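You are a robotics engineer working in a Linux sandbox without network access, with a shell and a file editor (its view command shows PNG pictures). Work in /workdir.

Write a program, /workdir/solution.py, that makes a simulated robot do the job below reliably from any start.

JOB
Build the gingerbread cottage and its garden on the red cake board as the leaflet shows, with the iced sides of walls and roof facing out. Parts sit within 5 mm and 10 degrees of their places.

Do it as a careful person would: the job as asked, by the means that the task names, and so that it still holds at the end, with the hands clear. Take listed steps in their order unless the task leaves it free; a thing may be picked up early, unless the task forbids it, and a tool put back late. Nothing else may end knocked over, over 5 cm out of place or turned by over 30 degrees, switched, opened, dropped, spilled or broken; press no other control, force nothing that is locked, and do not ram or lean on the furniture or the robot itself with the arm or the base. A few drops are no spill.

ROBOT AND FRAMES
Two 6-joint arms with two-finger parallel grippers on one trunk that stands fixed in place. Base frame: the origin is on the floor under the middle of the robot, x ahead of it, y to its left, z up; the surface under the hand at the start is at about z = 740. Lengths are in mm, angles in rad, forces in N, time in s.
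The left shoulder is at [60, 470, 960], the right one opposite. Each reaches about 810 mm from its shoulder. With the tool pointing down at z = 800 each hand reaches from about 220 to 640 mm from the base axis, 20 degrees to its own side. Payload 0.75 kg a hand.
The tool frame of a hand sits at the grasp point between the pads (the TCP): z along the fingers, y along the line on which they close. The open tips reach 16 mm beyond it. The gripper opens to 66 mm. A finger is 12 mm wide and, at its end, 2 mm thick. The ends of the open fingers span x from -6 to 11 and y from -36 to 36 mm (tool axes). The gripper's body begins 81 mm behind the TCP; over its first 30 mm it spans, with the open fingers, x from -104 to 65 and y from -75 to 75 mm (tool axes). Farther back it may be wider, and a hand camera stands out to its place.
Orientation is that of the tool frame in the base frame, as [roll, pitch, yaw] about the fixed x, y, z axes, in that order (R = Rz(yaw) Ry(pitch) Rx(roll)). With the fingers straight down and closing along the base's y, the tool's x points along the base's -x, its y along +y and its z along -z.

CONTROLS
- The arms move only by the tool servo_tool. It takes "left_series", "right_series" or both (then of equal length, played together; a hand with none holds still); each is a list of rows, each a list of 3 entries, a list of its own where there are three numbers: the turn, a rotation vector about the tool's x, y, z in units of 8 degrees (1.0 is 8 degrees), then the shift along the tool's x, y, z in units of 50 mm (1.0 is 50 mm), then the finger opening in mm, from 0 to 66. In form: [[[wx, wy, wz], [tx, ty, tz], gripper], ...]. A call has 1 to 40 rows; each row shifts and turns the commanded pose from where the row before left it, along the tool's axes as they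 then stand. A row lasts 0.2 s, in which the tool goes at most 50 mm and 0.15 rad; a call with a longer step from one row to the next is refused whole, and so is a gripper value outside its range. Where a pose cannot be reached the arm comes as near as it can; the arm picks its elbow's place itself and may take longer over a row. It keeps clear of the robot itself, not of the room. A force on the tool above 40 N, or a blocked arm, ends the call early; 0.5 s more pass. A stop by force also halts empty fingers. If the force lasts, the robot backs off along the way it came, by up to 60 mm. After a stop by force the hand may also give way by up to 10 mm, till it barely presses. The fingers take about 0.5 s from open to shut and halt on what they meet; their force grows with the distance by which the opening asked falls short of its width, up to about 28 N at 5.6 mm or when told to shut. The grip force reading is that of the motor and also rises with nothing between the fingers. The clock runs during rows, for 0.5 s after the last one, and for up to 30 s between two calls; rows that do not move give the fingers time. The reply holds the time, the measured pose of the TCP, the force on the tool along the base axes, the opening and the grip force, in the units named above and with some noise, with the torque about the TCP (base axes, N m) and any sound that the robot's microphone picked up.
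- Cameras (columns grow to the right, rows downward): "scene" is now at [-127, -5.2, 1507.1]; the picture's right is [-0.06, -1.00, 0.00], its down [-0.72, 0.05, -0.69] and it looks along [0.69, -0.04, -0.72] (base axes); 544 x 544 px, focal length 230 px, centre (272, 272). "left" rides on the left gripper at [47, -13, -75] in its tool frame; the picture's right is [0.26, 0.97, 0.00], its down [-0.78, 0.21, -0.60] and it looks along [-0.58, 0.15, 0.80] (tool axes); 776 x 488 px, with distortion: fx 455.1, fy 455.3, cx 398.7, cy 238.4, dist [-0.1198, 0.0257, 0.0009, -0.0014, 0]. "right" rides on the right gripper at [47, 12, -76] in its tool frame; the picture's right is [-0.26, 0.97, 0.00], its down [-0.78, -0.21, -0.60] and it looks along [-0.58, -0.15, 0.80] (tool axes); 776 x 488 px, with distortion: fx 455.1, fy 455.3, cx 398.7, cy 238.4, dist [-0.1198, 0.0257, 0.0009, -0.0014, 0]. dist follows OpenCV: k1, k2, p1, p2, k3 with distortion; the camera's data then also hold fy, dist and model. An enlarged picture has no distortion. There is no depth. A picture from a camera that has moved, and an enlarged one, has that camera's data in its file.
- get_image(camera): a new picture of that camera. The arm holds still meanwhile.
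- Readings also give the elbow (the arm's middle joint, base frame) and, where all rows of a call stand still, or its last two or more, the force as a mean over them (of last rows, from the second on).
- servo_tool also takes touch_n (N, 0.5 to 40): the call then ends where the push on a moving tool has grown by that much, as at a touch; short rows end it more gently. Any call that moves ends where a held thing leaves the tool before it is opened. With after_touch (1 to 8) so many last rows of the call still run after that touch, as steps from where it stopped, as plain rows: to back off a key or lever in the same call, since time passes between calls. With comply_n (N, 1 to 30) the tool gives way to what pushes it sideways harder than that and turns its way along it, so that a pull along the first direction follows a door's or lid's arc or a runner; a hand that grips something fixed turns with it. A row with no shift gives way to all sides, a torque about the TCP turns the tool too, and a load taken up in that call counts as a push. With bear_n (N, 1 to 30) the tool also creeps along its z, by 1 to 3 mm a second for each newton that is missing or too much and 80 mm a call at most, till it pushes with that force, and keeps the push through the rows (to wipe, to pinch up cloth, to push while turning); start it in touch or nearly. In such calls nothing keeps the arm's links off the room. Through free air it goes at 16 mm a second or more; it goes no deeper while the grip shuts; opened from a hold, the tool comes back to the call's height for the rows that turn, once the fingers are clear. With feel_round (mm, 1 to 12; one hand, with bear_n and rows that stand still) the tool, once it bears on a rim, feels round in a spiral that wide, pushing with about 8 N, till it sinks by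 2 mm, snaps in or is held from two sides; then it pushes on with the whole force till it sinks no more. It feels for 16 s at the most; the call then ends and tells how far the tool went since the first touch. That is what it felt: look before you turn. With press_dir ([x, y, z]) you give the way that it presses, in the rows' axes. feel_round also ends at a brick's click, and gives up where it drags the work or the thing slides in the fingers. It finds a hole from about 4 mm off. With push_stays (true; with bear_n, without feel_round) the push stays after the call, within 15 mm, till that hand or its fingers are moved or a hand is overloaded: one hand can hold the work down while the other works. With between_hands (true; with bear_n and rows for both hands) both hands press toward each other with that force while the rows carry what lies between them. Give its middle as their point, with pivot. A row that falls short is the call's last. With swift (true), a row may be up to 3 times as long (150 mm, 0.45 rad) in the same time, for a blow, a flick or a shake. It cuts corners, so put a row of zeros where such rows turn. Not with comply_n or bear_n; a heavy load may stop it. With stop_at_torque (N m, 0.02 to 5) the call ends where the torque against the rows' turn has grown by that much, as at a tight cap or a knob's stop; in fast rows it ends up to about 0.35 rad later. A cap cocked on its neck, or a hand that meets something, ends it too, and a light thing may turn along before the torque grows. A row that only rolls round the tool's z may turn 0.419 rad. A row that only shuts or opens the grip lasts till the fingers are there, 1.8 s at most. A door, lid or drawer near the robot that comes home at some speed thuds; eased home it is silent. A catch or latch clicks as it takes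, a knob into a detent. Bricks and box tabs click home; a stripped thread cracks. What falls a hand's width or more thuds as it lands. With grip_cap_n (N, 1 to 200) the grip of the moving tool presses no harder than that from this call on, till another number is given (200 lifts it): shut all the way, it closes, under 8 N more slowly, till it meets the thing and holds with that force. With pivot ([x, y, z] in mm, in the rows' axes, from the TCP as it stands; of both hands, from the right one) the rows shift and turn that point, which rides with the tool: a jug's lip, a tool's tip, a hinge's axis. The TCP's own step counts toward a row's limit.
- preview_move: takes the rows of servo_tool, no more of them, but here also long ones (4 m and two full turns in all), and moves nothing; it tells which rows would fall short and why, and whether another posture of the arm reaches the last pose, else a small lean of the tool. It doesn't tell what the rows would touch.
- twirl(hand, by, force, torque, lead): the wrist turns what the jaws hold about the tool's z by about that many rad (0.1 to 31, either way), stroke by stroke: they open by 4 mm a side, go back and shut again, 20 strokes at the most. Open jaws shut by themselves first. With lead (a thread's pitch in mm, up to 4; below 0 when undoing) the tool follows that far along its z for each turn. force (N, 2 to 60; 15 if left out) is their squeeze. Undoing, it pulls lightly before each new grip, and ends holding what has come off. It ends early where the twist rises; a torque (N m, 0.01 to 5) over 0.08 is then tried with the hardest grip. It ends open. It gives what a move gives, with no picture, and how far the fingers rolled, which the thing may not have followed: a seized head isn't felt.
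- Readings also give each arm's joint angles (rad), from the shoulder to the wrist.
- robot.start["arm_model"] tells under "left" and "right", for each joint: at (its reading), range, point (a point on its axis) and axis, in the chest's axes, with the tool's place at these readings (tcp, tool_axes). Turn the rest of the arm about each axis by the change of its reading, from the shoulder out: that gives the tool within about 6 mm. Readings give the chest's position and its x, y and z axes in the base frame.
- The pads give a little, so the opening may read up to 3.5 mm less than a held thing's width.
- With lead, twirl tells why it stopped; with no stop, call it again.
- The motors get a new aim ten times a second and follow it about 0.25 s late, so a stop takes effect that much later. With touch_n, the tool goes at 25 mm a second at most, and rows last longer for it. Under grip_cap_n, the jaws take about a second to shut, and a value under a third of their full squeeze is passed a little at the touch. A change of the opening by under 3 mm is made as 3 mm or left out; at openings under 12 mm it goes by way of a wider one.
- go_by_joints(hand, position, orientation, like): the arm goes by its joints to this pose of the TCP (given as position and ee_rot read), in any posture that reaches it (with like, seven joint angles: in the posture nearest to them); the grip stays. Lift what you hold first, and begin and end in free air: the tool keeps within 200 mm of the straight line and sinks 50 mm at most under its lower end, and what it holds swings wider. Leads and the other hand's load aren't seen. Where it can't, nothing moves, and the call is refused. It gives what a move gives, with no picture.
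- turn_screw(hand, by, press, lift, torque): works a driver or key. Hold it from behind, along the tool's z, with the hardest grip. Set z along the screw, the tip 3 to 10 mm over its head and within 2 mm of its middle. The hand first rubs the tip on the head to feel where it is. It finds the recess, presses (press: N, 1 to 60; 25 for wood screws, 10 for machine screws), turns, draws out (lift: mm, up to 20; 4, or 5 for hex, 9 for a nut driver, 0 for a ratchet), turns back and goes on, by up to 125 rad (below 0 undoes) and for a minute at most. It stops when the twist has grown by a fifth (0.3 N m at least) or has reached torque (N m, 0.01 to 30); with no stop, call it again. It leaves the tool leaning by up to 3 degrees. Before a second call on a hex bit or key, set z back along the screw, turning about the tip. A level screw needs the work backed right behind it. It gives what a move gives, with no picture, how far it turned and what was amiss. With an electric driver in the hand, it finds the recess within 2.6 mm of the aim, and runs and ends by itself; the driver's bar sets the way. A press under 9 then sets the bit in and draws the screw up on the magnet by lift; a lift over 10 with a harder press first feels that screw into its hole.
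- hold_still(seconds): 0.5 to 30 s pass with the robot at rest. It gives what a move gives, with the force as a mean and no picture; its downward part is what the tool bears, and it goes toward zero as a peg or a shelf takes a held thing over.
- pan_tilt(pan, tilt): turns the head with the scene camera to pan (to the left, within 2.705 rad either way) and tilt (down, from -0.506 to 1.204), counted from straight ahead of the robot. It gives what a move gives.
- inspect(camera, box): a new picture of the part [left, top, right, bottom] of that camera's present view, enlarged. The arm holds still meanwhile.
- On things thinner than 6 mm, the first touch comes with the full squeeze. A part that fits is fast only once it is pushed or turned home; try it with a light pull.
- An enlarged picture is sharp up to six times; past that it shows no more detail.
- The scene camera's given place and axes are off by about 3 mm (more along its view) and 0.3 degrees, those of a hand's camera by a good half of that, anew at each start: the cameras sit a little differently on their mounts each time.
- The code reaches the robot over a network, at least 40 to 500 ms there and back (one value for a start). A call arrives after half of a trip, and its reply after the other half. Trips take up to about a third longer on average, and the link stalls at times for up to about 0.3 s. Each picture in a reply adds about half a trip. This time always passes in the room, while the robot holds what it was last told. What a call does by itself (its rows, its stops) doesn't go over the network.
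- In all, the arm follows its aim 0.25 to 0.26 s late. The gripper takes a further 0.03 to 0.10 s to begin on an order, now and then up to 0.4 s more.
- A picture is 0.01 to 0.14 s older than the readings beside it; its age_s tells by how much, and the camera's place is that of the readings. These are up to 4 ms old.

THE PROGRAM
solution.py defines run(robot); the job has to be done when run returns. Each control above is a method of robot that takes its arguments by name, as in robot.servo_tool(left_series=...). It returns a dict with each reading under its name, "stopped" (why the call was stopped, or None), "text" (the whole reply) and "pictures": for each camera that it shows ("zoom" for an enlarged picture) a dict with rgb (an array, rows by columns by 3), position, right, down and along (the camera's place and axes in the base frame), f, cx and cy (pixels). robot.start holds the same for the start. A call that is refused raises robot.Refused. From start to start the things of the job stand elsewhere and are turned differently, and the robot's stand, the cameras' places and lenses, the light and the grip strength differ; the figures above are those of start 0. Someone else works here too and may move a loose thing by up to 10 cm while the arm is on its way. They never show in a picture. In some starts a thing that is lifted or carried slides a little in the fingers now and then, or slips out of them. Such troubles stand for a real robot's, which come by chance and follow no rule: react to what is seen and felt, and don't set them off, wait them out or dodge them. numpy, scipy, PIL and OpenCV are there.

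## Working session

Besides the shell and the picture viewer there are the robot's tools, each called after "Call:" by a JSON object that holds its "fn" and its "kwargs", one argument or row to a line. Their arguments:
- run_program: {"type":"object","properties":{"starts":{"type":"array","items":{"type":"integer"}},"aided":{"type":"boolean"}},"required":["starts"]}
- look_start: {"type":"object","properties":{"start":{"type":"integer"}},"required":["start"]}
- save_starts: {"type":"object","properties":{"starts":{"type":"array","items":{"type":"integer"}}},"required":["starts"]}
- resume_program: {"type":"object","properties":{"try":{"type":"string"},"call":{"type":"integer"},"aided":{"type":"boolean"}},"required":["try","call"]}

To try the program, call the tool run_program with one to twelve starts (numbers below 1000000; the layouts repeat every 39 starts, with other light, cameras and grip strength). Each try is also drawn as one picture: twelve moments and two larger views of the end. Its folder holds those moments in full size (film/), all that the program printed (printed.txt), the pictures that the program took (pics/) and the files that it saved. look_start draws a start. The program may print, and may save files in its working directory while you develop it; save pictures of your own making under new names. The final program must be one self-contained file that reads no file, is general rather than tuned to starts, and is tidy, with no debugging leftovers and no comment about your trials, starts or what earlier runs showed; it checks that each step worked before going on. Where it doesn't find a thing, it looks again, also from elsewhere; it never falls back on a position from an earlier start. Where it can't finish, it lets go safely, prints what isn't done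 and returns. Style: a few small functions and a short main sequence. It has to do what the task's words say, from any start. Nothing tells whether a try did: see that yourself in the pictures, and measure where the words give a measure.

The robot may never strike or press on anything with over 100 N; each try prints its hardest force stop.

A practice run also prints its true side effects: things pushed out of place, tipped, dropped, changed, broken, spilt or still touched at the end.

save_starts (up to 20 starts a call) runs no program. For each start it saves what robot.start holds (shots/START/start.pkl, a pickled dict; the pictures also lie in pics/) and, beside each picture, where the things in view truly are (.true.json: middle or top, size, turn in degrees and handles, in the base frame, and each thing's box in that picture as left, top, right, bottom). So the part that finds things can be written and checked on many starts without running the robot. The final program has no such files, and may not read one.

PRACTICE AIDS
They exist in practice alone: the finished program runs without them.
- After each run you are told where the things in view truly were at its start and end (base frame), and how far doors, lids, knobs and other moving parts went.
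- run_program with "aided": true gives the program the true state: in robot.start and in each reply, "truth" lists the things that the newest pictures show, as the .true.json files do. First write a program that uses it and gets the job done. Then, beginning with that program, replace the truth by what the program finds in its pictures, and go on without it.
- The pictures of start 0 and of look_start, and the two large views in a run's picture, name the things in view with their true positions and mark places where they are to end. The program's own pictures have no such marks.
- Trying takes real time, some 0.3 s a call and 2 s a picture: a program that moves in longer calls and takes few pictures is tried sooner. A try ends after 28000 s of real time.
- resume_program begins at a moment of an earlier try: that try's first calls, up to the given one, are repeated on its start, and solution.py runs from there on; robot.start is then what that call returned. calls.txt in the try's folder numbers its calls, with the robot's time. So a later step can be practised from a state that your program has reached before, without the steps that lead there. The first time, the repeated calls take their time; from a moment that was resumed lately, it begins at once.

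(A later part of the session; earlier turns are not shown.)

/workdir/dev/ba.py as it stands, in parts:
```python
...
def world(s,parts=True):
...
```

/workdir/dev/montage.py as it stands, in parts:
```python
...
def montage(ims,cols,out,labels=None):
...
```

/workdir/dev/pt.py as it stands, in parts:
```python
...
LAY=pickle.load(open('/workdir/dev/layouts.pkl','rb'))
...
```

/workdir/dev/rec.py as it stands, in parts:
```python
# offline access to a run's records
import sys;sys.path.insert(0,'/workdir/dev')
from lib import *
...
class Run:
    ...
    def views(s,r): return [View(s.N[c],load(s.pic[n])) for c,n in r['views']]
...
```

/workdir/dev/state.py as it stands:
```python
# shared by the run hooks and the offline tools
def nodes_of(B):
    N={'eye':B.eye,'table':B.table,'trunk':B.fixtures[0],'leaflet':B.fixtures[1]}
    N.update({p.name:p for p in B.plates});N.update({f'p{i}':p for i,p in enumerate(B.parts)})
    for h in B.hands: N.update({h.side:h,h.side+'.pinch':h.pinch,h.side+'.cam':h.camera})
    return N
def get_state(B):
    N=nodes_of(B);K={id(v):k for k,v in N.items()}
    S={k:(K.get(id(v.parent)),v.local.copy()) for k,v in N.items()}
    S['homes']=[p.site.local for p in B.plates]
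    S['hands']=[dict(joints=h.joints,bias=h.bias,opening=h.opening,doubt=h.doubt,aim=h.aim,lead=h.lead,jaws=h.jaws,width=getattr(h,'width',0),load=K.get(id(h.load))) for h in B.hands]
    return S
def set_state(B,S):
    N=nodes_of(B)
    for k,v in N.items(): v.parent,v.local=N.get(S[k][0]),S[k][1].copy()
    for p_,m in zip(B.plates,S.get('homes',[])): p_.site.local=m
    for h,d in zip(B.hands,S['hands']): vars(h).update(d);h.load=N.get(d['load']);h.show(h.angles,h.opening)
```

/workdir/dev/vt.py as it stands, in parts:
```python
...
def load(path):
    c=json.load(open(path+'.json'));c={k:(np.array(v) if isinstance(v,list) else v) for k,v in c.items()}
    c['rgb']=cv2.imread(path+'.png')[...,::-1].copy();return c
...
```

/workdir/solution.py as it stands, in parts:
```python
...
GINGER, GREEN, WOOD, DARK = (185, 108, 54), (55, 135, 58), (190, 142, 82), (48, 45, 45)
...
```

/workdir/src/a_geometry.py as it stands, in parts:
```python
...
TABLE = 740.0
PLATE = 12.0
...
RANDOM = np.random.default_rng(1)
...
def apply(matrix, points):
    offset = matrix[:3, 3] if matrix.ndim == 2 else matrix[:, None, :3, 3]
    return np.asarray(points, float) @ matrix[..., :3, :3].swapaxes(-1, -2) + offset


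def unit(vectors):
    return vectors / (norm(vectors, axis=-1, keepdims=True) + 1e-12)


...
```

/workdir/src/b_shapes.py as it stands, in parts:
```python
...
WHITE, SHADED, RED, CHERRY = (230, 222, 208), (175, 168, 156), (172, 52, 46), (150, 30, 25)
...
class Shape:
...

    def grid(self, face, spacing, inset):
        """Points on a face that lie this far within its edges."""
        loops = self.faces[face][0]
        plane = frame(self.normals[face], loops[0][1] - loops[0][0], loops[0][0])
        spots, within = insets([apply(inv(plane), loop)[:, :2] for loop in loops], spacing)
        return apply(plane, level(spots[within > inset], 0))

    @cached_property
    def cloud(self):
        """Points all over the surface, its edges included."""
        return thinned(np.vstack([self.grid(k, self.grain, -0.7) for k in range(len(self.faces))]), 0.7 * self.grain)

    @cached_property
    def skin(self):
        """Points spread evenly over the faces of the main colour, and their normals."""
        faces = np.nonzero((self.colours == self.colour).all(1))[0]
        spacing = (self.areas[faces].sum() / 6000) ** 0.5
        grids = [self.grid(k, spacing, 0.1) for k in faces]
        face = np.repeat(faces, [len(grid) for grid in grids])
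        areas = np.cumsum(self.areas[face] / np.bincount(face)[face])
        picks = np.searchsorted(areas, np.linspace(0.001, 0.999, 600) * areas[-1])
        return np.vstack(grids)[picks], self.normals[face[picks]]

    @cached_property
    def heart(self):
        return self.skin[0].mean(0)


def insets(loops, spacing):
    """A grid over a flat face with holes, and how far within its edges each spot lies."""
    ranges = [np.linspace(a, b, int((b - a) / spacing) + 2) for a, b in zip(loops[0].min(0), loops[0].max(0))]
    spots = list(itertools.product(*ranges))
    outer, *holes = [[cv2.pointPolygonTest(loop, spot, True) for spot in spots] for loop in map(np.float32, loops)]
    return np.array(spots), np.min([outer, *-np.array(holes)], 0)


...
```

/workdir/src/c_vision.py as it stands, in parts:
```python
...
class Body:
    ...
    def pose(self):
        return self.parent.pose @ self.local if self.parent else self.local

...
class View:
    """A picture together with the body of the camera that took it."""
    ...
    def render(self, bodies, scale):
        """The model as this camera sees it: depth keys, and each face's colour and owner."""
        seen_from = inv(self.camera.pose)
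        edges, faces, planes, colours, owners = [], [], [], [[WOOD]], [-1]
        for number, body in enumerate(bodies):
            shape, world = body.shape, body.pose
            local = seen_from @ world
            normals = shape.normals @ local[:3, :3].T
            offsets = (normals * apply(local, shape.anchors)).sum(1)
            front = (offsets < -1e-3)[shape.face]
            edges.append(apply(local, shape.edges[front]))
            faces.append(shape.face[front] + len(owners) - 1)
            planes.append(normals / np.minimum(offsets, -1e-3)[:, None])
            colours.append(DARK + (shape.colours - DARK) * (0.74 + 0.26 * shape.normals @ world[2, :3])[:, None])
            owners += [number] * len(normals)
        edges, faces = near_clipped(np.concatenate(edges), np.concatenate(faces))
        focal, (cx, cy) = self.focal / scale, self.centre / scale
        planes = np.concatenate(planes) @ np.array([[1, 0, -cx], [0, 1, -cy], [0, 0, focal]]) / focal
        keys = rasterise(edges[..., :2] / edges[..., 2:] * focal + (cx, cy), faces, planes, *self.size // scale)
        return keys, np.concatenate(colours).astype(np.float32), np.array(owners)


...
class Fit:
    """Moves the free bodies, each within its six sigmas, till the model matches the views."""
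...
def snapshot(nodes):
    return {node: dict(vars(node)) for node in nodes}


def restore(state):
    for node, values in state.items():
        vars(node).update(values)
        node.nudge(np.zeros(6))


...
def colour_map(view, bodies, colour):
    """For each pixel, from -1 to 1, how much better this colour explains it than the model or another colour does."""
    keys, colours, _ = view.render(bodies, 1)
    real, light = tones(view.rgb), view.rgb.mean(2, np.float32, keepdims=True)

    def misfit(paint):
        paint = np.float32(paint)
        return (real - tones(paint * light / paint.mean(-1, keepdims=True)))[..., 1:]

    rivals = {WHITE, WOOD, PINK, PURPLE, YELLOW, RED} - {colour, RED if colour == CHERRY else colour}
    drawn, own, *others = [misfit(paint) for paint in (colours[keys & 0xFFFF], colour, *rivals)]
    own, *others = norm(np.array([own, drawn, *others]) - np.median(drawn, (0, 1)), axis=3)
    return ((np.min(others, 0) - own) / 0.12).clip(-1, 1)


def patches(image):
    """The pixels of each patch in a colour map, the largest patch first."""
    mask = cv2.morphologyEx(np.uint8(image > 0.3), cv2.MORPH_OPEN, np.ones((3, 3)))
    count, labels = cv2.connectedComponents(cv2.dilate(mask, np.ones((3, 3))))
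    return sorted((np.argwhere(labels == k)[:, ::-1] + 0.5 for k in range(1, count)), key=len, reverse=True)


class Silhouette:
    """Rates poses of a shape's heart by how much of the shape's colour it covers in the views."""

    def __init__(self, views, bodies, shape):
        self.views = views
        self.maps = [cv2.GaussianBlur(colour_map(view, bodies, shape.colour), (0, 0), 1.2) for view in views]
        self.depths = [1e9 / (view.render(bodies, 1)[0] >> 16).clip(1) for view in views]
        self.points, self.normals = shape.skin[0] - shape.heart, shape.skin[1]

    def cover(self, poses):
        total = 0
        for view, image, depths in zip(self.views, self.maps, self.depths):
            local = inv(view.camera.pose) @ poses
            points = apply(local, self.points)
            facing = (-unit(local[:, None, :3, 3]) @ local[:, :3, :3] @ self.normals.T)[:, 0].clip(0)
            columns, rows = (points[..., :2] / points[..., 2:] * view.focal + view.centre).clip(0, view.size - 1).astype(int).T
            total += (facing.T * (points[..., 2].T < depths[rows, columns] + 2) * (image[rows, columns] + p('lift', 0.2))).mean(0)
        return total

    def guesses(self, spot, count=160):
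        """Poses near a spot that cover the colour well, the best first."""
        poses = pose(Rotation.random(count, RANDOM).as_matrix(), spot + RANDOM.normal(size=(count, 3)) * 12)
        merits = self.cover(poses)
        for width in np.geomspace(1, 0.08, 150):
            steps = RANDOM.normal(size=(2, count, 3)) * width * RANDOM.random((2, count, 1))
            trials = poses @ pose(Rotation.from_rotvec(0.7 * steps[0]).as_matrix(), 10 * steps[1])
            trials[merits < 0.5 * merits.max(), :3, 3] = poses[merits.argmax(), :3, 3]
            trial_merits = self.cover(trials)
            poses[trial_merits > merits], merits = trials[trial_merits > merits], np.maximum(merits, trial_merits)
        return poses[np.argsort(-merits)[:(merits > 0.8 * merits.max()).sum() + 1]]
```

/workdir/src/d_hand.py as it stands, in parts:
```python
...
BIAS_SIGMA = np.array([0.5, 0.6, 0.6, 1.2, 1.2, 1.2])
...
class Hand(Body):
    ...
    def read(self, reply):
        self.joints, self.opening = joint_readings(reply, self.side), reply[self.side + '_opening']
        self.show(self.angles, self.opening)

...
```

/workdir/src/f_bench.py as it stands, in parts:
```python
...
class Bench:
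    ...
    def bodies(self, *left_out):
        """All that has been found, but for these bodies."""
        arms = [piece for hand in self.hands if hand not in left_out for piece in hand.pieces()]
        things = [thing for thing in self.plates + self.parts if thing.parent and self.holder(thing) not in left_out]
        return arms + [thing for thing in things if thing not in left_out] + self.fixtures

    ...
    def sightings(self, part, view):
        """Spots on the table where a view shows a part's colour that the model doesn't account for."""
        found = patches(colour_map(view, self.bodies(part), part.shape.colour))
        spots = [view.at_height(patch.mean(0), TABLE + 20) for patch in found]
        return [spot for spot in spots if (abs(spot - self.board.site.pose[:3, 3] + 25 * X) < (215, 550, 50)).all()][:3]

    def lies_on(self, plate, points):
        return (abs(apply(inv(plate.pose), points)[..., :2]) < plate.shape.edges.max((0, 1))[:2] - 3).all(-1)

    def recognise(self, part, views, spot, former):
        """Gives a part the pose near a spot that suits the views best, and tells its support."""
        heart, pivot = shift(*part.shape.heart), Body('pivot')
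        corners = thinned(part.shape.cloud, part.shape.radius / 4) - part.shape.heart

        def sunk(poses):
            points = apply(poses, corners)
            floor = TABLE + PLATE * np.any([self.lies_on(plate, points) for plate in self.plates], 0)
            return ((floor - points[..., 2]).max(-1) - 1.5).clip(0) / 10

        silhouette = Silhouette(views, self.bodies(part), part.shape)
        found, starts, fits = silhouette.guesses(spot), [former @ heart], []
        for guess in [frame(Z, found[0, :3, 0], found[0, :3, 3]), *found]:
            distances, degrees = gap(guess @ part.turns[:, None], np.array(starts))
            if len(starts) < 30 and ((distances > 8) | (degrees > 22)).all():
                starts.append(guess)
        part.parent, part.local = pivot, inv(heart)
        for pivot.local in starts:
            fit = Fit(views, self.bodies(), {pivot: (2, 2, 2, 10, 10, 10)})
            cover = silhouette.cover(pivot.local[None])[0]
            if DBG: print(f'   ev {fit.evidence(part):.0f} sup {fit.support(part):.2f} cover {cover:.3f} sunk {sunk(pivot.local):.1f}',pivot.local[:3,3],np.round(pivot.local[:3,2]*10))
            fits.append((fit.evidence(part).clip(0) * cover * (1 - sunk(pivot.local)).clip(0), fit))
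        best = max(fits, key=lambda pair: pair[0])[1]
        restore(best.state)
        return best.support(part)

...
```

View /workdir/tmp/a.png

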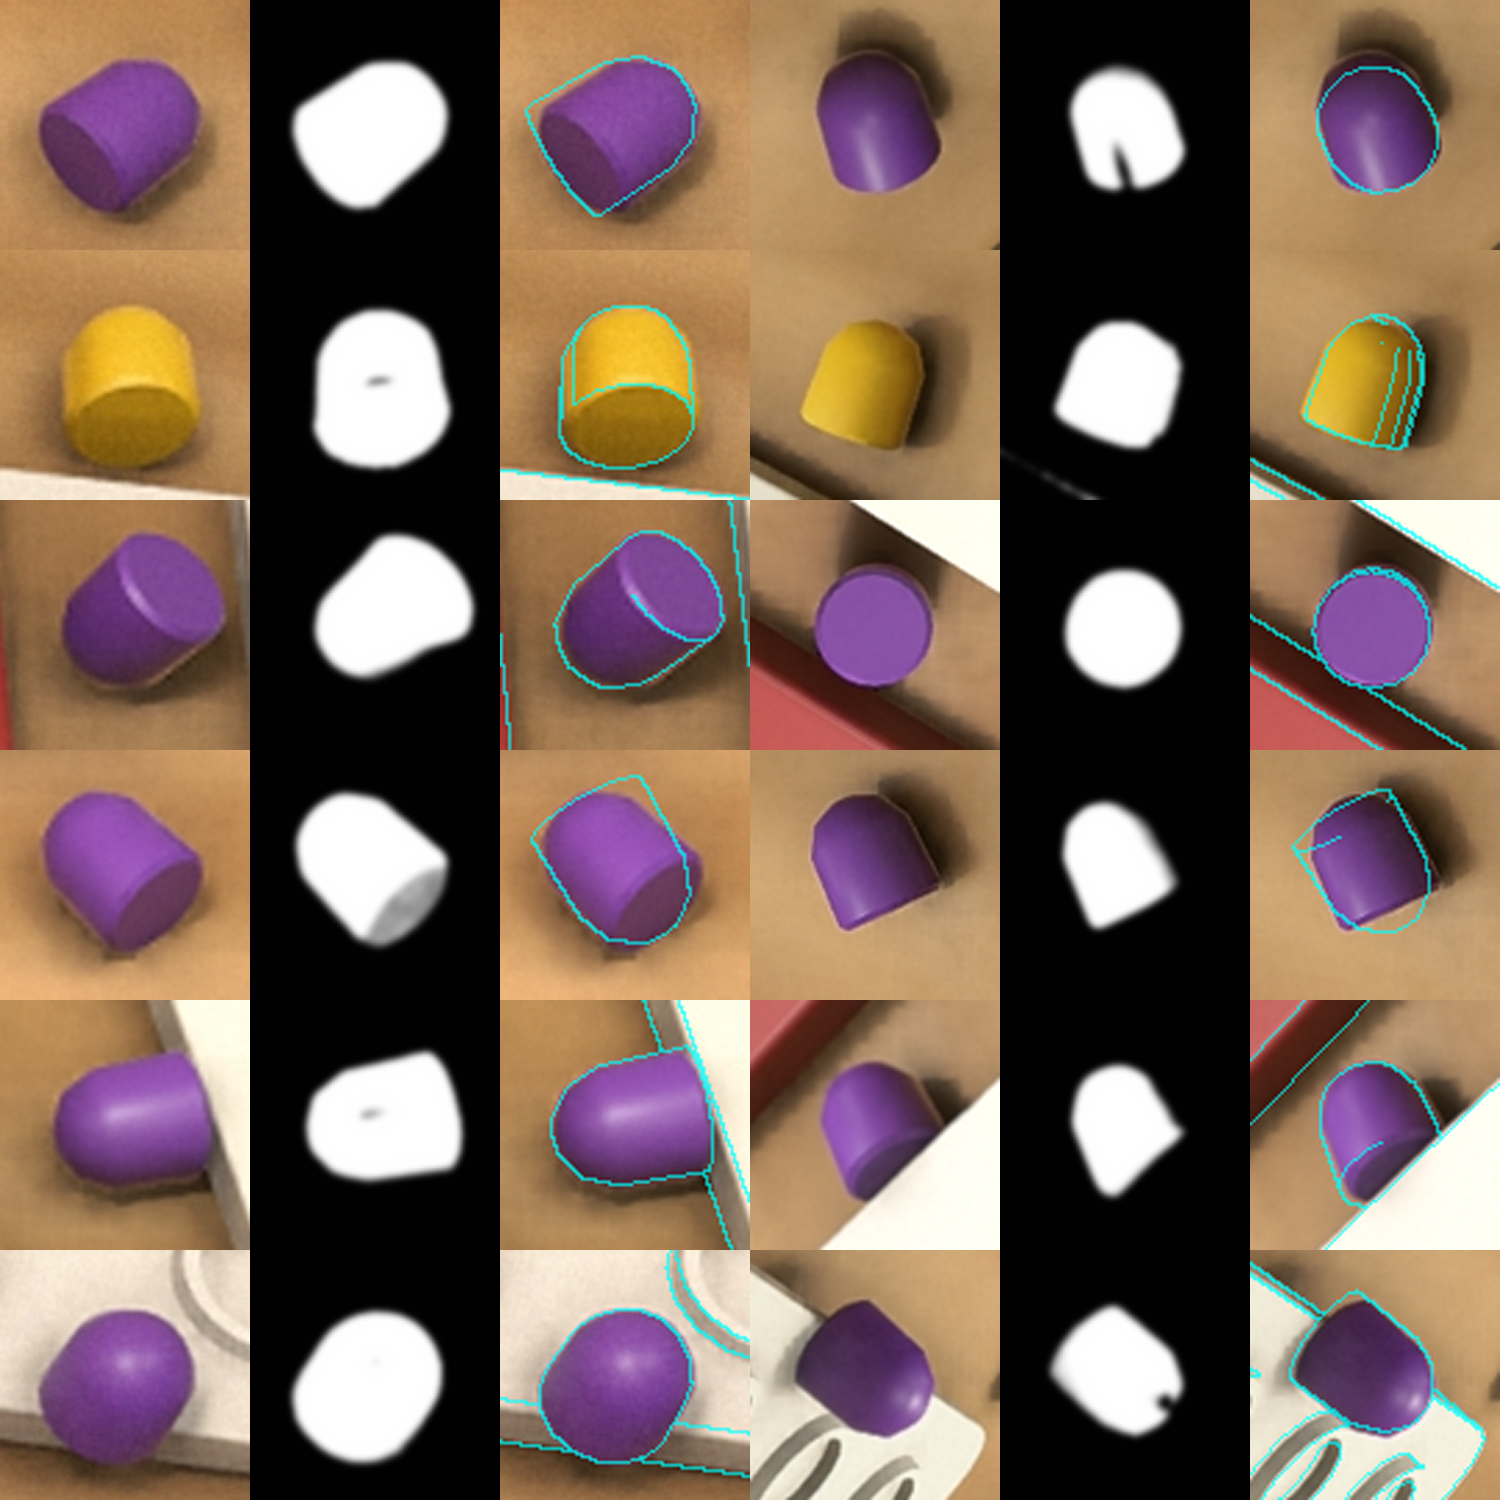

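```bash
cd /workdir && python - <<'E'
s=open('src/f_bench.py').read()
s=s.replace('''        for pivot.local in starts:
            fit = Fit(views, self.bodies(), {pivot: (2, 2, 2, 10, 10, 10)})
''','''        hands = {view.camera.parent: 0.3 * BIAS_SIGMA for view in views[1:]}
        before = snapshot(hands)
        for pivot.local in starts:
            restore(before)
            fit = Fit(views, self.bodies(), {pivot: (2, 2, 2, 6, 6, 6)}, hands, rough=(4,))
''')
open('src/f_bench.py','w').write(s)
s=open('src/c_vision.py').read()
s=s.replace("- own) / 0.12).clip","- own) / p('sharp', 0.06)).clip")
open('src/c_vision.py','w').write(s)
E
(W=gum O=a python dev/idt.py 013_start21 013_start25 013_start29 013_start34 013_start10 013_start22 > tmp/o1.txt 2>&1 &  W=lolli O=b python dev/idt.py 013_start0 013_start1 013_start10 013_start11 013_start14 013_start21 013_start22 013_start25 013_start29 013_start3 013_start34 013_start9 > tmp/o2.txt 2>&1; wait); cat tmp/o1.txt tmp/o2.txt
```

```text
21 14 purple sup 0.89 agr 0.82 z 752 tilt 22 [-3.9  2.   2.9] 92 4s
21 17 purple sup 0.91 agr 0.68 z 762 tilt 3  5s
21 33 yellow sup 0.80 agr 0.62 z 749 tilt 99  5s
21 36 yellow sup 0.88 agr 0.66 z 763 tilt 2  6s
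25 14 purple sup 0.90 agr 0.80 z 749 tilt 93 [ 0.5 -3.6  0.1] 92 6s
25 20 purple sup 0.96 agr 0.71 z 763 tilt 1  5s
25 35 yellow sup 0.95 agr 0.72 z 763 tilt 1  5s
25 39 yellow sup 0.94 agr 0.70 z 762 tilt 3  5s
29 14 purple sup 0.80 agr 0.74 z 752 tilt 137 [ 4.6 -4.5  1.7] 153 5s
29 21 purple sup 0.96 agr 0.72 z 763 tilt 2  6s
29 36 yellow sup 0.93 agr 0.75 z 751 tilt 3  6s
29 40 yellow sup 0.95 agr 0.71 z 764 tilt 1  6s
34 14 purple sup 0.91 agr 0.79 z 748 tilt 93 [-2.9  3.6 -0.6] 92 5s
34 22 purple sup 0.95 agr 0.80 z 762 tilt 1 [-3.7  3.   0.4] 0 5s
34 39 yellow sup 0.95 agr 0.73 z 763 tilt 1  6s
34 42 yellow sup 0.96 agr 0.72 z 763 tilt 2  6s
10 14 purple sup 0.96 agr 0.78 z 762 tilt 1 [8.1 4.3 0.1] 0 4s
10 17 purple sup 0.96 agr 0.68 z 763 tilt 5  6s
10 27 yellow sup 0.96 agr 0.68 z 763 tilt 1  6s
10 30 yellow sup 0.96 agr 0.76 z 751 tilt 3  5s
22 17 purple sup 0.96 agr 0.71 z 763 tilt 1  5s
22 27 yellow sup 0.95 agr 0.82 z 763 tilt 1  5s
22 31 yellow sup 0.96 agr 0.83 z 762 tilt 1  5s
0 14 lollip sup 0.89 agr 0.72 z 756 tilt 103 [ 3.6  0.9 -0.4] 104 3s
0 20 lollip sup 0.76 agr 0.75 z 761 tilt 82 [4.1 1.4 1.7] 81 3s
1 14 lollip sup 0.72 agr 0.79 z 755 tilt 102 [ 9.  -1.4  0.9] 100 3s
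1 18 lollip sup 0.83 agr 0.78 z 748 tilt 81 [ 7.3 -1.5  0.1] 81 2s
10 20 lollip sup 0.85 agr 0.86 z 754 tilt 96 [7.2 4.8 0.4] 99 2s
11 14 lollip sup 0.78 agr 0.77 z 756 tilt 102 [-1.9  1.5  1.7] 101 2s
14 23 lollip sup 0.80 agr 0.88 z 757 tilt 71 [-7.9  3.2 -0.2] 73 3s
21 20 lollip sup 0.78 agr 0.69 z 760 tilt 79 [-2.9  2.9  1. ] 81 3s
22 14 lollip sup 0.84 agr 0.61 z 759 tilt 109 [-2.  -2.5  1.5] 110 3s
22 20 lollip sup 0.82 agr 0.65 z 759 tilt 112 [-0.9 -1.9  0.1] 114 2s
25 17 lollip sup 0.77 agr 0.79 z 761 tilt 85 [ 2.4 -4.7 -0.2] 85 3s
25 31 lollip sup 0.80 agr 0.73 z 760 tilt 81 [ 1.8 -3.6  1.4] 81 3s
29 17 lollip sup 0.73 agr 0.81 z 759 tilt 78 [ 5.3 -4.9 -1.4] 81 3s
3 14 lollip sup 0.78 agr 0.68 z 758 tilt 109 [-2.5 -4.2  0.6] 106 3s
3 20 lollip sup 0.88 agr 0.82 z 760 tilt 80 [-2.2 -3.6  0.6] 81 3s
34 18 lollip sup 0.84 agr 0.77 z 754 tilt 98 [-3.1  3.5  0.9] 98 3s
34 31 lollip sup 0.77 agr 0.78 z 754 tilt 95 [-4.7  4.2  0.3] 100 2s
9 14 lollip sup 0.90 agr 0.75 z 761 tilt 83 [0.1 1.5 2. ] 81 3s
9 20 lollip sup 0.00 agr 0.76 z 31 tilt 0  2s
```

```bash
cd /workdir && python - <<'E'
s=open('src/f_bench.py').read()
a=s.index("        def sunk(poses)");b=s.index("        silhouette = Sil")
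s=s[:a]+'''        def steadiness(where):
            points = apply(where, corners)
            floor = TABLE + PLATE * np.any([self.lies_on(plate, points) for plate in self.plates], 0)
            return np.exp(-(where[2, 3] - TABLE + (floor - points[:, 2]).max().clip(0)) / p('kk', 12))

'''+s[b:]
s=s.replace("sunk {sunk(pivot.local):.1f}","st {steadiness(pivot.local):.2f}").replace("(1 - sunk(pivot.local)).clip(0)","steadiness(pivot.local)")
open('src/f_bench.py','w').write(s)
E
(DBG=1 W=gum O=b python dev/idt.py 013_start21 | head -22 > tmp/o1.txt 2>&1 & DBG=1 W=lolli O=a python dev/idt.py 013_start9 > tmp/o2.txt 2>&1; wait); cat tmp/o1.txt tmp/o2.txt; grep -E "identify|FOUND|SETB|Error|fit chim" runs/013_start3/dev.log | cut -c1-200 | tail -20
```

```text
   ev 0 sup 0.00 cover 0.000 st 0.52 [0.  0.  7.9] [ 0.  0. 10.]
   ev 67 sup 0.91 cover 0.424 st 0.43 [256.2 -85.2 749.7] [-1. -3. 10.]
   ev 49 sup 0.74 cover 0.433 st 0.37 [256.5 -84.5 747.4] [ 5. -7.  6.]
   ev 49 sup 0.78 cover 0.430 st 0.38 [256.5 -84.3 747. ] [-7.  5.  5.]
   ev 66 sup 0.93 cover 0.430 st 0.43 [256.2 -85.3 750.1] [ 7. -4. -5.]
   ev 67 sup 0.89 cover 0.430 st 0.41 [256.2 -85.2 749.9] [-1. -4.  9.]
   ev 25 sup 0.67 cover 0.425 st 0.39 [256.2 -84.5 747.6] [-1.  5. -8.]
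   ev 34 sup 0.71 cover 0.426 st 0.42 [255.6 -85.  750.5] [-4.  7. -6.]
   ev 51 sup 0.79 cover 0.413 st 0.40 [256.4 -84.3 747.3] [-7.  5.  4.]
   ev 66 sup 0.87 cover 0.424 st 0.44 [256.4 -84.4 747.6] [ 7. -7.  2.]
   ev 68 sup 0.92 cover 0.418 st 0.49 [256.6 -84.8 748.1] [ 7. -7. -0.]
   ev -5 sup 0.46 cover 0.404 st 0.46 [255.1 -83.8 748.1] [-7. -6. -4.]
   ev 45 sup 0.76 cover 0.409 st 0.44 [255.9 -85.4 749.9] [-6.  8. -2.]
   ev -0 sup 0.51 cover 0.313 st 0.44 [255.8 -87.5 747.6] [9. 3. 1.]
   ev 53 sup 0.87 cover 0.425 st 0.46 [256.4 -85.1 749.4] [ 8. -5. -3.]
   ev 31 sup 0.65 cover 0.383 st 0.47 [256.8 -84.  747.9] [-10.   3.   1.]
   ev -12 sup 0.46 cover 0.391 st 0.39 [255.6 -83.1 748.8] [6. 7. 4.]
21 14 purple sup 0.92 agr 0.82 z 748 tilt 91 [-1.8  1.8 -0.9] 92 4s
   ev 0 sup 0.00 cover -0.199 st 0.52 [0.  0.  7.9] [ 0.  0. 10.]
   ev 78 sup 0.93 cover 0.469 st 0.19 [ 275.2 -225.1  760. ] [-0.  0. 10.]
   ev 43 sup 0.72 cover 0.451 st 0.14 [ 275.  -224.7  758.1] [  1.   1. -10.]
   ev 18 sup 0.57 cover 0.427 st 0.17 [ 274.8 -225.7  760.1] [-3.  6. -7.]
   ev 0 sup 0.00 cover -0.184 st 0.01 [-0.  -0.  52.5] [ 0.  0. 10.]
   ev 7 sup 0.51 cover 0.391 st 0.01 [ 415.8 -149.5  764.1] [ 2.  2. 10.]
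   ev 74 sup 0.74 cover 0.520 st 0.14 [ 416.8 -149.6  763.7] [10.  2. -1.]
   ev 108 sup 0.90 cover 0.520 st 0.14 [ 416.7 -149.7  763.6] [-10.  -2.   1.]
9 14 lollip sup 0.90 agr 0.74 z 761 tilt 83 [0.1 1.1 2.1] 81 3s
   ev 0 sup 0.00 cover 0.000 st 0.01 [-0.  -0.  52.5] [ 0.  0. 10.]
   ev -82 sup 0.38 cover 0.060 st 0.01 [ 620.7 -224.3  746.1] [ 1. -0. 10.]
   ev -184 sup 0.19 cover 0.068 st 0.44 [ 620.9 -223.6  746.8] [ -1.   1. -10.]
   ev -188 sup 0.18 cover 0.068 st 0.44 [ 626.6 -225.7  740.5] [ -1.   1. -10.]
   ev -89 sup 0.36 cover 0.065 st 0.01 [ 626.7 -226.1  740.2] [ 1. -0. 10.]
   ev -239 sup 0.10 cover 0.019 st 0.45 [ 622.3 -223.3  746.4] [-9.  3. -2.]
9 20 lollip sup 0.00 agr 0.75 z 31 tilt 0  3s
[30 71s] FOUND 15 purple gumdrop False
[30 71s] FOUND 16 purple gumdrop False
[33 76s] identify yellow gumdrop True at [ 400.  -483.3  760.2] tilt 137 on tray cpu 1.8 est-true [-18.  -65.3  -9.8] tilt 0 gingerbread fence
[33 76s] FOUND 17 yellow gumdrop True
[37 90s] identify yellow gumdrop True at [ 368.9 -440.   758.6] tilt 46 on tray cpu 1.8 est-true [-49.1 -22.  -11.4] tilt 0 gingerbread fence
[37 90s] FOUND 18 yellow gumdrop True
[38 90s]    fit chimney sup 0.26 agr 0.75 w2 cpu 0.4 moved [ 1.7 -2.1  0.1  1.7  1.2  0.8]  est-true [73.8 -4.8 -2.4] tilt 0
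[42 106s] identify chimney False at [438.8 285.2 770.6] tilt 2 on None cpu 2.1 est-true [73.8 -4.8 -2.4] tilt 0 sugar door
[47 122s] identify chimney False at [438.8 285.2 770.6] tilt 2 on None cpu 1.8 est-true [73.8 -4.8 -2.4] tilt 0 sugar door
[51 136s] identify chimney False at [438.8 285.2 770.6] tilt 2 on None cpu 2.0 est-true [73.8 -4.8 -2.4] tilt 0 sugar door
[55 148s] identify chimney False at [438.8 285.2 770.6] tilt 2 on None cpu 1.9 est-true [73.8 -4.8 -2.4] tilt 0 sugar door
[63 165s] identify chimney False at [438.8 285.2 770.6] tilt 2 on None cpu 2.1 est-true [73.8 -4.8 -2.4] tilt 0 sugar door
[66 171s] identify chimney False at [438.8 285.2 770.6] tilt 2 on None cpu 1.9 est-true [73.8 -4.8 -2.4] tilt 0 sugar door
[70 185s] identify chimney False at [438.8 285.2 770.6] tilt 2 on None cpu 2.0 est-true [73.8 -4.8 -2.4] tilt 0 sugar door
[78 208s] identify chimney False at [438.8 285.2 770.6] tilt 2 on None cpu 1.8 est-true [73.8 -4.8 -2.4] tilt 0 sugar door
[82 222s] identify chimney False at [438.8 285.2 770.6] tilt 2 on None cpu 1.8 est-true [73.8 -4.8 -2.4] tilt 0 sugar door
[86 234s] identify chimney False at [438.8 285.2 770.6] tilt 2 on None cpu 2.2 est-true [73.8 -4.8 -2.4] tilt 0 sugar door
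[94 251s] identify chimney False at [438.8 285.2 770.6] tilt 2 on None cpu 1.7 est-true [73.8 -4.8 -2.4] tilt 0 sugar door
[97 257s] identify chimney False at [438.8 285.2 770.6] tilt 2 on None cpu 1.7 est-true [73.8 -4.8 -2.4] tilt 0 sugar door
[100 262s] identify chimney False at [438.8 285.2 770.6] tilt 2 on None cpu 1.7 est-true [73.8 -4.8 -2.4] tilt 0 sugar door
```

View /workdir/tmp/a.png

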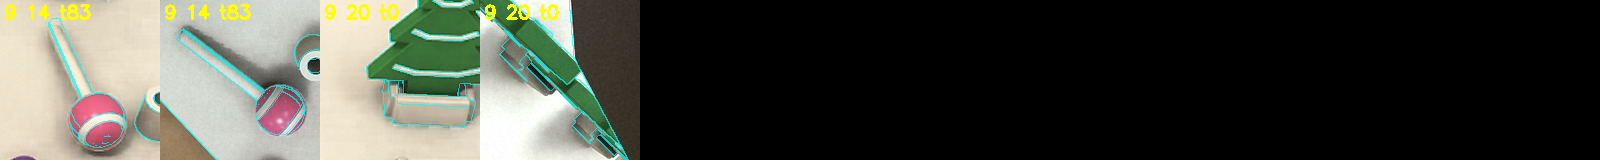

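```bash
cd /workdir && python - <<'E'
s=open('src/c_vision.py').read()
s=s.replace('''        poses = pose(Rotation.random(count, RANDOM).as_matrix(), spot + RANDOM.normal(size=(count, 3)) * 12)
        merits = self.cover(poses)
''','''        poses = pose(Rotation.random(20 * count, RANDOM).as_matrix(), spot + RANDOM.normal(size=(20 * count, 3)) * 24)
        poses = poses[np.argsort(-self.cover(poses))[:count]]
        merits = self.cover(poses)
''')
open('src/c_vision.py','w').write(s)
E
cat > tmp/m8.py <<'E'
import sys;sys.path.insert(0,'/workdir/dev')
from rec import *
import pt
for n in (3,21,33): print([t for t in pt.LAY[n]['truth'] if 'chim' in t['name']],pt.LAY[n]['rack'][:3,3])
R=Run('013_start3');B=R.B;ims=[];labs=[]
r=[f for f in R.fits if f.get('what')=='identify' and f['n']==42][0];set_state(B,r['pre'])
for n in (43,):
    v=View(B.eye,load(R.pic[n]));m=colour_map(v,B.bodies(B.parts[7]),GINGER)
    ims+=[v.rgb[...,::-1],np.repeat(np.uint8(m*127+128)[...,None],3,2)];labs+=['','']
    print(B.sightings(B.parts[7],v),[len(x) for x in patches(m)][:10])
v=View(B.eye,load(R.pic[38]));ims.append(v.rgb[...,::-1]);labs.append('')
montage(ims,3,'/workdir/tmp/a.png',labs)
print([(f['n'],f['spot']) for f in R.fits if f.get('what')=='identify' and f['n']>40])
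E
python tmp/m8.py
```

```text
[{'name': 'gingerbread chimney', 'centre': [320.0, 282.0, 771.0], 'size': [32.0, 26.0, 38.0], 'yaw': -6.0, 'tilt': 0, 'foot_top_z': [752.0, 790.0], 'box': [194, 289, 205, 301]}] [475. 200. 752.]
[{'name': 'gingerbread chimney', 'centre': [379.0, 446.0, 771.0], 'size': [32.0, 26.0, 38.0], 'yaw': 176.0, 'tilt': 0, 'foot_top_z': [752.0, 790.0], 'box': [160, 233, 173, 248]}] [430.07 348.53 752.  ]
[{'name': 'gingerbread chimney', 'centre': [419.0, 291.0, 771.0], 'size': [32.0, 26.0, 38.0], 'yaw': -172.0, 'tilt': 0, 'foot_top_z': [752.0, 790.0], 'box': [166, 279, 176, 293]}] [475. 200. 752.]Traceback (most recent call last):
  File "/workdir/tmp/m8.py", line 8, in <module>
    v=View(B.eye,load(R.pic[n]));m=colour_map(v,B.bodies(B.parts[7]),GINGER)
                      ~~~~~^^^
KeyError: 43
```

View /workdir/tmp/a.png

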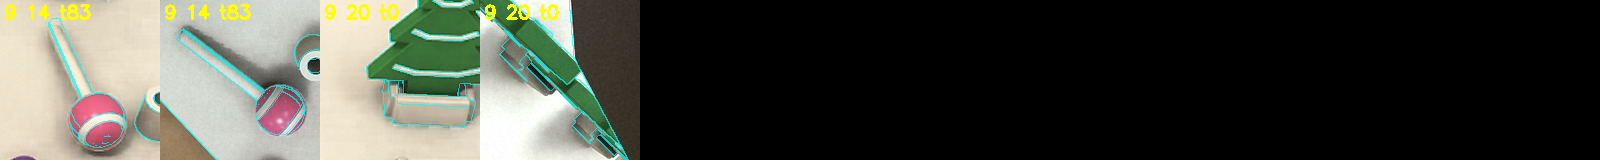

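```bash
cd /workdir && sed -i 's/for n in (43,)/for n in (min(k for k in R.pic if k>42),)/' tmp/m8.py && python tmp/m8.py | tail -2
```

```text
[array([368.  , 188.89, 760.  ]), array([311.56, 278.49, 760.  ]), array([356.95, 126.11, 760.  ])] [363, 298, 180, 156, 150, 123, 118, 90, 89, 65]
[(42, array([438.84, 285.16, 770.57])), (47, array([313.79, 278.87, 760.  ])), (51, array([ 671.43, -287.5 ,  760.  ])), (55, array([370.16, 211.23, 760.  ])), (63, array([ 624.33, -270.22,  760.  ])), (66, array([ 649.74, -151.78,  760.  ])), (70, array([ 470.9 , -241.78,  760.  ])), (78, array([325.62, 277.96, 760.  ])), (82, array([662.68, -77.94, 760.  ])), (86, array([301.41, 284.63, 760.  ])), (94, array([ 614.9, -558.9,  760. ])), (97, array([ 378.32, -443.21,  760.  ])), (100, array([ 406.29, -486.69,  760.  ]))]
```

View /workdir/tmp/a.png

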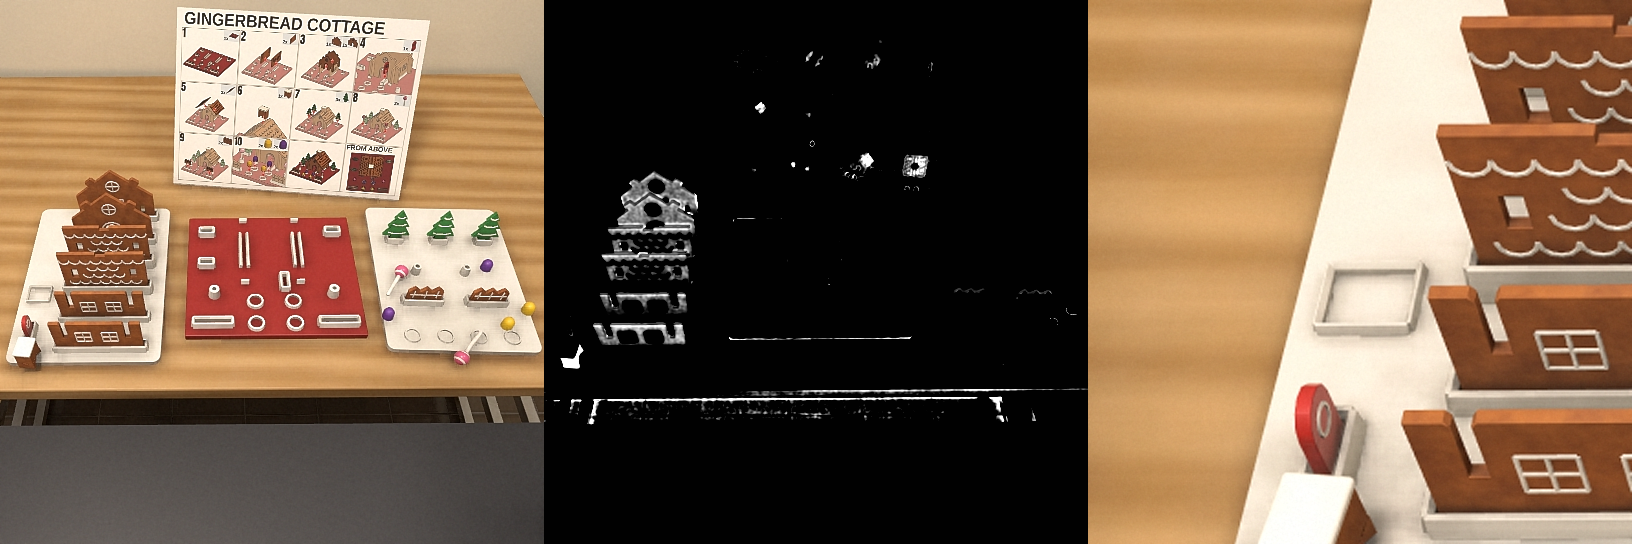

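```bash
cd /workdir && python - <<'E'
s=open('src/c_vision.py').read()
s=s.replace("colours.append(DARK + (shape.colours - DARK) * (0.74 + 0.26 * shape.normals @ world[2, :3])[:, None])",
"colours.append(shape.colours * (1 - 0.2 * (shape.colour != DARK) * (1 - shape.normals @ world[2, :3]))[:, None])")
open('src/c_vision.py','w').write(s)
E
python tmp/m8.py | tail -2 | head -1; (W=lolli O=b python dev/idt.py 013_start9 013_start0 > tmp/o1.txt 2>&1 & W=chim O=a python dev/idt.py 013_start3 > tmp/o2.txt 2>&1; wait); cat tmp/o1.txt tmp/o2.txt; cat dev/bench.py
```

```text
[array([311.56, 278.49, 760.  ]), array([246.07,  43.57, 760.  ]), array([246.24,  70.15, 760.  ])] [298, 196, 162, 123, 118, 97, 45, 40, 30, 30]
9 14 lollip sup 0.90 agr 0.74 z 761 tilt 83 [0.1 1.4 2. ] 81 3s
9 20 lollip sup 0.89 agr 0.75 z 770 tilt 2 [-1.1  1.1 -0.5] 0 3s
0 14 lollip sup 0.86 agr 0.72 z 756 tilt 104 [3.8 0.9 0.2] 104 3s
0 20 lollip sup 0.74 agr 0.75 z 761 tilt 82 [4.  1.5 1.8] 81 3s
3 42 chimne sup 0.14 agr 0.55 z 768 tilt 5  3s
3 47 chimne sup 0.00 agr 0.59 z 771 tilt 3  3s
3 51 chimne sup 0.00 agr 0.87 z 771 tilt 2  3s
3 55 chimne sup 0.17 agr 0.73 z 770 tilt 5  3s
3 63 chimne sup 0.00 agr 0.65 z 771 tilt 2  3s
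3 66 chimne sup 0.00 agr 0.79 z 771 tilt 2  3s
3 70 chimne sup 0.00 agr 0.70 z 771 tilt 2  3s
3 78 chimne sup 0.66 agr 0.50 z 770 tilt 2 [-2.5 -2.5 -1.1] 0 4s
3 82 chimne sup 0.00 agr 0.60 z 771 tilt 2  3s
3 86 chimne sup 0.69 agr 0.81 z 770 tilt 1 [-2.8 -2.2 -0.5] 0 6s
3 94 chimne sup 0.00 agr 0.85 z 771 tilt 2  3s
3 97 chimne sup 0.00 agr 0.72 z 771 tilt 2  3s
3 100 chimne sup 0.00 agr 0.67 z 771 tilt 2  3s
# bench.py runs... : refits the recorded looks and compares with the truth
from rec import *
import collections
PARAMS.update(eval(os.environ.get('P','{}')));rows=[];t0=time.time();step=int(os.environ.get('STEP',1))
for run in sys.argv[1:]:
    R=Run(run);E=[]
    for r in R.fits[::step]:
        if not r['subject'] or r['subject'][0]!='p' or not r['truth'] or r['support']<.2 or (run=='012_start28' and r['n']>322): continue
        part=R.N[r['subject']]
        if os.environ.get('ONLY') and os.environ['ONLY'] not in part.name: continue
        V,f=R.refit(r)
        c=min(r['truth'],key=lambda t:norm(np.array(t['centre'])-part.centre));e=part.centre-c['centre']
        if norm(e)<20: E.append((part.name,e,f.support(part),min(f.agreement(v) for v in V),f.sigmas[0]/list(r['sought'].values())[0][0],r['n']))
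    m=np.median([e[1] for e in E],0)
    rows+=[(e[0],norm(e[1]-m),*e[2:],run) for e in E]
for name in sorted({r[0] for r in rows}):
    A=np.array([r[1:5] for r in rows if r[0]==name]);print(f'{name:15s} n {len(A):3d} err mean {A[:,0].mean():.2f} p90 {np.percentile(A[:,0],90):.1f} max {A[:,0].max():.1f} | sup mean {A[:,1].mean():.2f} min {A[:,1].min():.2f} | agr min {A[:,2].min():.2f} wide {(A[:,3]>1.1).sum()}')
print('worst',[(r[6],r[5],round(float(r[1]),1)) for r in sorted(rows,key=lambda r:-r[1])[:5]],f'{time.time()-t0:.0f}s')
```

View /workdir/tmp/a.png

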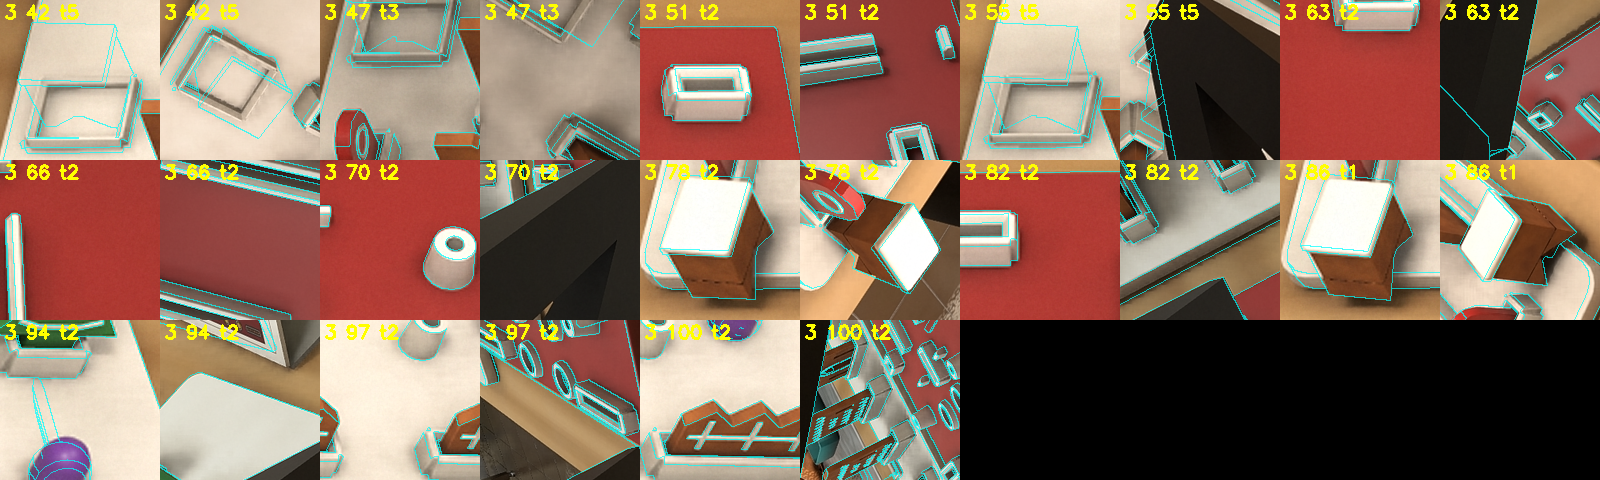

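```bash
cd /workdir && python - <<'E'
s=open('src/b_shapes.py').read()
a=s.index("    @cached_property\n    def skin");b=s.index("def insets")
s=s[:a]+'''    @cached_property
    def skin(self):
        """Points spread evenly over the surface, and the face that each lies on."""
        grids = [self.grid(k, (self.areas.sum() / 8000) ** 0.5, 0.1) for k in range(len(self.faces))]
        face = np.repeat(range(len(grids)), [len(grid) for grid in grids])
        areas = np.cumsum(self.areas[face] / np.bincount(face)[face])
        picks = np.searchsorted(areas, np.linspace(0.001, 0.999, 600) * areas[-1])
        return np.vstack(grids)[picks], face[picks]

    @cached_property
    def heart(self):
        """The middle of what has the main colour."""
        points, face = self.skin
        return points[(self.colours[face] == self.colour).all(1)].mean(0)


'''+s[b:]
open('src/b_shapes.py','w').write(s)
s=open('src/c_vision.py').read()
a=s.index("class Silhouette");b=s.index("    def guesses")
s=s[:a]+'''class Silhouette:
    """Rates poses of a shape's heart by how much of its main colour and of white it covers in the views."""

    def __init__(self, views, bodies, shape):
        points, face = shape.skin
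        self.views, self.points, self.normals = views, points - shape.heart, shape.normals[face]
        self.white = (shape.colours[face] == WHITE).all(1).astype(int)
        self.maps = [np.stack([colour_map(view, bodies, colour) for colour in (shape.colour, WHITE)]) for view in views]
        self.depths = [1e9 / (view.render(bodies, 1)[0] >> 16).clip(1) for view in views]

    def cover(self, poses):
        total = 0
        for view, maps, depths in zip(self.views, self.maps, self.depths):
            local = inv(view.camera.pose) @ poses
            points = apply(local, self.points)
            pixels = (points[..., :2] / points[..., 2:] * view.focal + view.centre).clip(0, view.size - 1).astype(int)
            columns, rows = np.moveaxis(pixels, 2, 0)
            facing = (-unit(local[:, None, :3, 3]) @ local[:, :3, :3] @ self.normals.T)[:, 0].clip(0)
            total += (facing * (points[..., 2] < depths[rows, columns] + 2) * (maps[self.white, rows, columns] + p('lift', 0.1))).mean(1)
        return total

'''+s[b:]
open('src/c_vision.py','w').write(s)
E
(W=gum O=b python dev/idt.py 013_start21 013_start25 013_start29 013_start34 > tmp/o1.txt 2>&1 & (DBG=1 W=chim O=a python dev/idt.py 013_start3 | awk '/^3 42/{f=1} /^3 51/{f=0} f||/^3 (78|86)/' | head -40;  W=lolli O=b python dev/idt.py 013_start0 013_start1 013_start10 013_start11 013_start14 013_start21 013_start22 013_start25 013_start29 013_start3 013_start34 013_start9 )> tmp/o2.txt 2>&1; wait); cat tmp/o1.txt tmp/o2.txt
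```

```text
21 14 purple sup 0.89 agr 0.82 z 748 tilt 81 [-2.   2.  -1.3] 92 5s
21 17 purple sup 0.93 agr 0.71 z 762 tilt 3  6s
21 33 yellow sup 0.84 agr 0.62 z 749 tilt 98  7s
21 36 yellow sup 0.88 agr 0.67 z 763 tilt 5  7s
25 14 purple sup 0.86 agr 0.80 z 749 tilt 95 [ 0.6 -3.7 -0. ] 92 7s
25 20 purple sup 0.96 agr 0.72 z 763 tilt 5  6s
25 35 yellow sup 0.95 agr 0.73 z 763 tilt 2  5s
25 39 yellow sup 0.96 agr 0.68 z 762 tilt 3  6s
29 14 purple sup 0.82 agr 0.76 z 750 tilt 147 [ 5.2 -4.5  0.4] 153 6s
29 21 purple sup 0.96 agr 0.72 z 763 tilt 4  6s
29 36 yellow sup 0.94 agr 0.76 z 751 tilt 4  6s
29 40 yellow sup 0.95 agr 0.71 z 764 tilt 4  6s
34 14 purple sup 0.89 agr 0.81 z 749 tilt 93 [-3.   3.6 -0.5] 92 6s
34 22 purple sup 0.96 agr 0.78 z 762 tilt 1 [-3.7  2.9  0.4] 0 6s
34 39 yellow sup 0.96 agr 0.73 z 763 tilt 1  6s
34 42 yellow sup 0.96 agr 0.72 z 763 tilt 2  7s
3 42 chimne sup 0.14 agr 0.55 z 767 tilt 4  3s
   ev -30 sup 0.00 cover -0.272 st 0.08 [438.3 285.8 768.8] [ 0. -0. 10.]
   ev -65 sup 0.14 cover -0.097 st 0.08 [331.4 277.6 742.6] [-1.  2. 10.]
   ev -42 sup 0.29 cover 0.018 st 0.04 [330.2 269.7 741.6] [ 8.  3. -5.]
3 47 chimne sup 0.00 agr 0.60 z 771 tilt 3  3s
   ev 0 sup 0.00 cover -0.251 st 0.08 [438.7 285.2 768.9] [ 0. -0. 10.]
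   ev -15 sup 0.23 cover -0.011 st 0.12 [ 749.6 -283.   765.5] [ 0. -1. 10.]
   ev -33 sup 0.04 cover 0.016 st 0.11 [ 749.2 -278.4  766. ] [ 7. -3. -7.]
   ev -33 sup 0.09 cover 0.019 st 0.04 [ 742.4 -280.8  778.7] [ 7. -3. -7.]
   ev -33 sup 0.09 cover 0.016 st 0.05 [ 750.9 -279.1  775.3] [ 6. -3. -7.]
   ev -18 sup 0.10 cover 0.050 st 0.06 [ 745.5 -282.5  774.7] [-4. -7.  6.]
   ev -16 sup 0.06 cover 0.047 st 0.09 [ 747.5 -278.2  768.3] [-3. -8.  5.]
   ev -19 sup 0.16 cover 0.043 st 0.16 [ 757.3 -276.   762.3] [-4. -8.  4.]
   ev -17 sup 0.07 cover 0.040 st 0.03 [ 739.4 -280.3  781.5] [-3. -8.  5.]
   ev -17 sup 0.14 cover 0.039 st 0.04 [ 747.9 -279.3  779.7] [-5. -9.  2.]
3 78 chimne sup 0.27 agr 0.52 z 767 tilt 5  4s
3 86 chimne sup 0.12 agr 0.81 z 771 tilt 4  4s
0 14 lollip sup 0.90 agr 0.73 z 756 tilt 104 [ 3.7  0.9 -0.1] 104 3s
0 20 lollip sup 0.76 agr 0.75 z 761 tilt 82 [4.1 1.4 1.7] 81 3s
1 14 lollip sup 0.76 agr 0.79 z 755 tilt 102 [ 9.2 -1.2  0.9] 100 3s
1 18 lollip sup 0.83 agr 0.76 z 748 tilt 81 [ 7.3 -1.5  0. ] 81 3s
10 20 lollip sup 0.86 agr 0.86 z 754 tilt 96 [7.2 4.7 0.4] 99 3s
11 14 lollip sup 0.78 agr 0.76 z 756 tilt 103 [-2.   1.3  1.9] 101 3s
14 23 lollip sup 0.82 agr 0.90 z 757 tilt 69 [-7.7  3.  -0.5] 73 3s
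21 20 lollip sup 0.77 agr 0.69 z 760 tilt 80 [-2.9  2.8  1.1] 81 3s
22 14 lollip sup 0.85 agr 0.59 z 758 tilt 109 [-2.  -2.6  1.4] 110 3s
22 20 lollip sup 0.82 agr 0.63 z 759 tilt 113 [-1.1 -1.8  0.4] 114 3s
25 17 lollip sup 0.77 agr 0.79 z 761 tilt 85 [ 2.4 -4.8 -0.2] 85 3s
25 31 lollip sup 0.80 agr 0.73 z 760 tilt 80 [ 1.2 -3.5  1.4] 81 3s
29 17 lollip sup 0.73 agr 0.81 z 759 tilt 78 [ 5.3 -5.  -1.2] 81 3s
3 14 lollip sup 0.81 agr 0.68 z 757 tilt 108 [-2.4 -4.3  0.1] 106 3s
3 20 lollip sup 0.85 agr 0.82 z 759 tilt 79 [-2.2 -3.8  0.5] 81 3s
34 18 lollip sup 0.00 agr 0.77 z 31 tilt 0  4s
34 31 lollip sup 0.61 agr 0.79 z 738 tilt 107  3s
9 14 lollip sup 0.90 agr 0.72 z 761 tilt 83 [0.1 1.2 2.1] 81 3s
9 20 lollip sup 0.00 agr 0.75 z 31 tilt 0  3s
```

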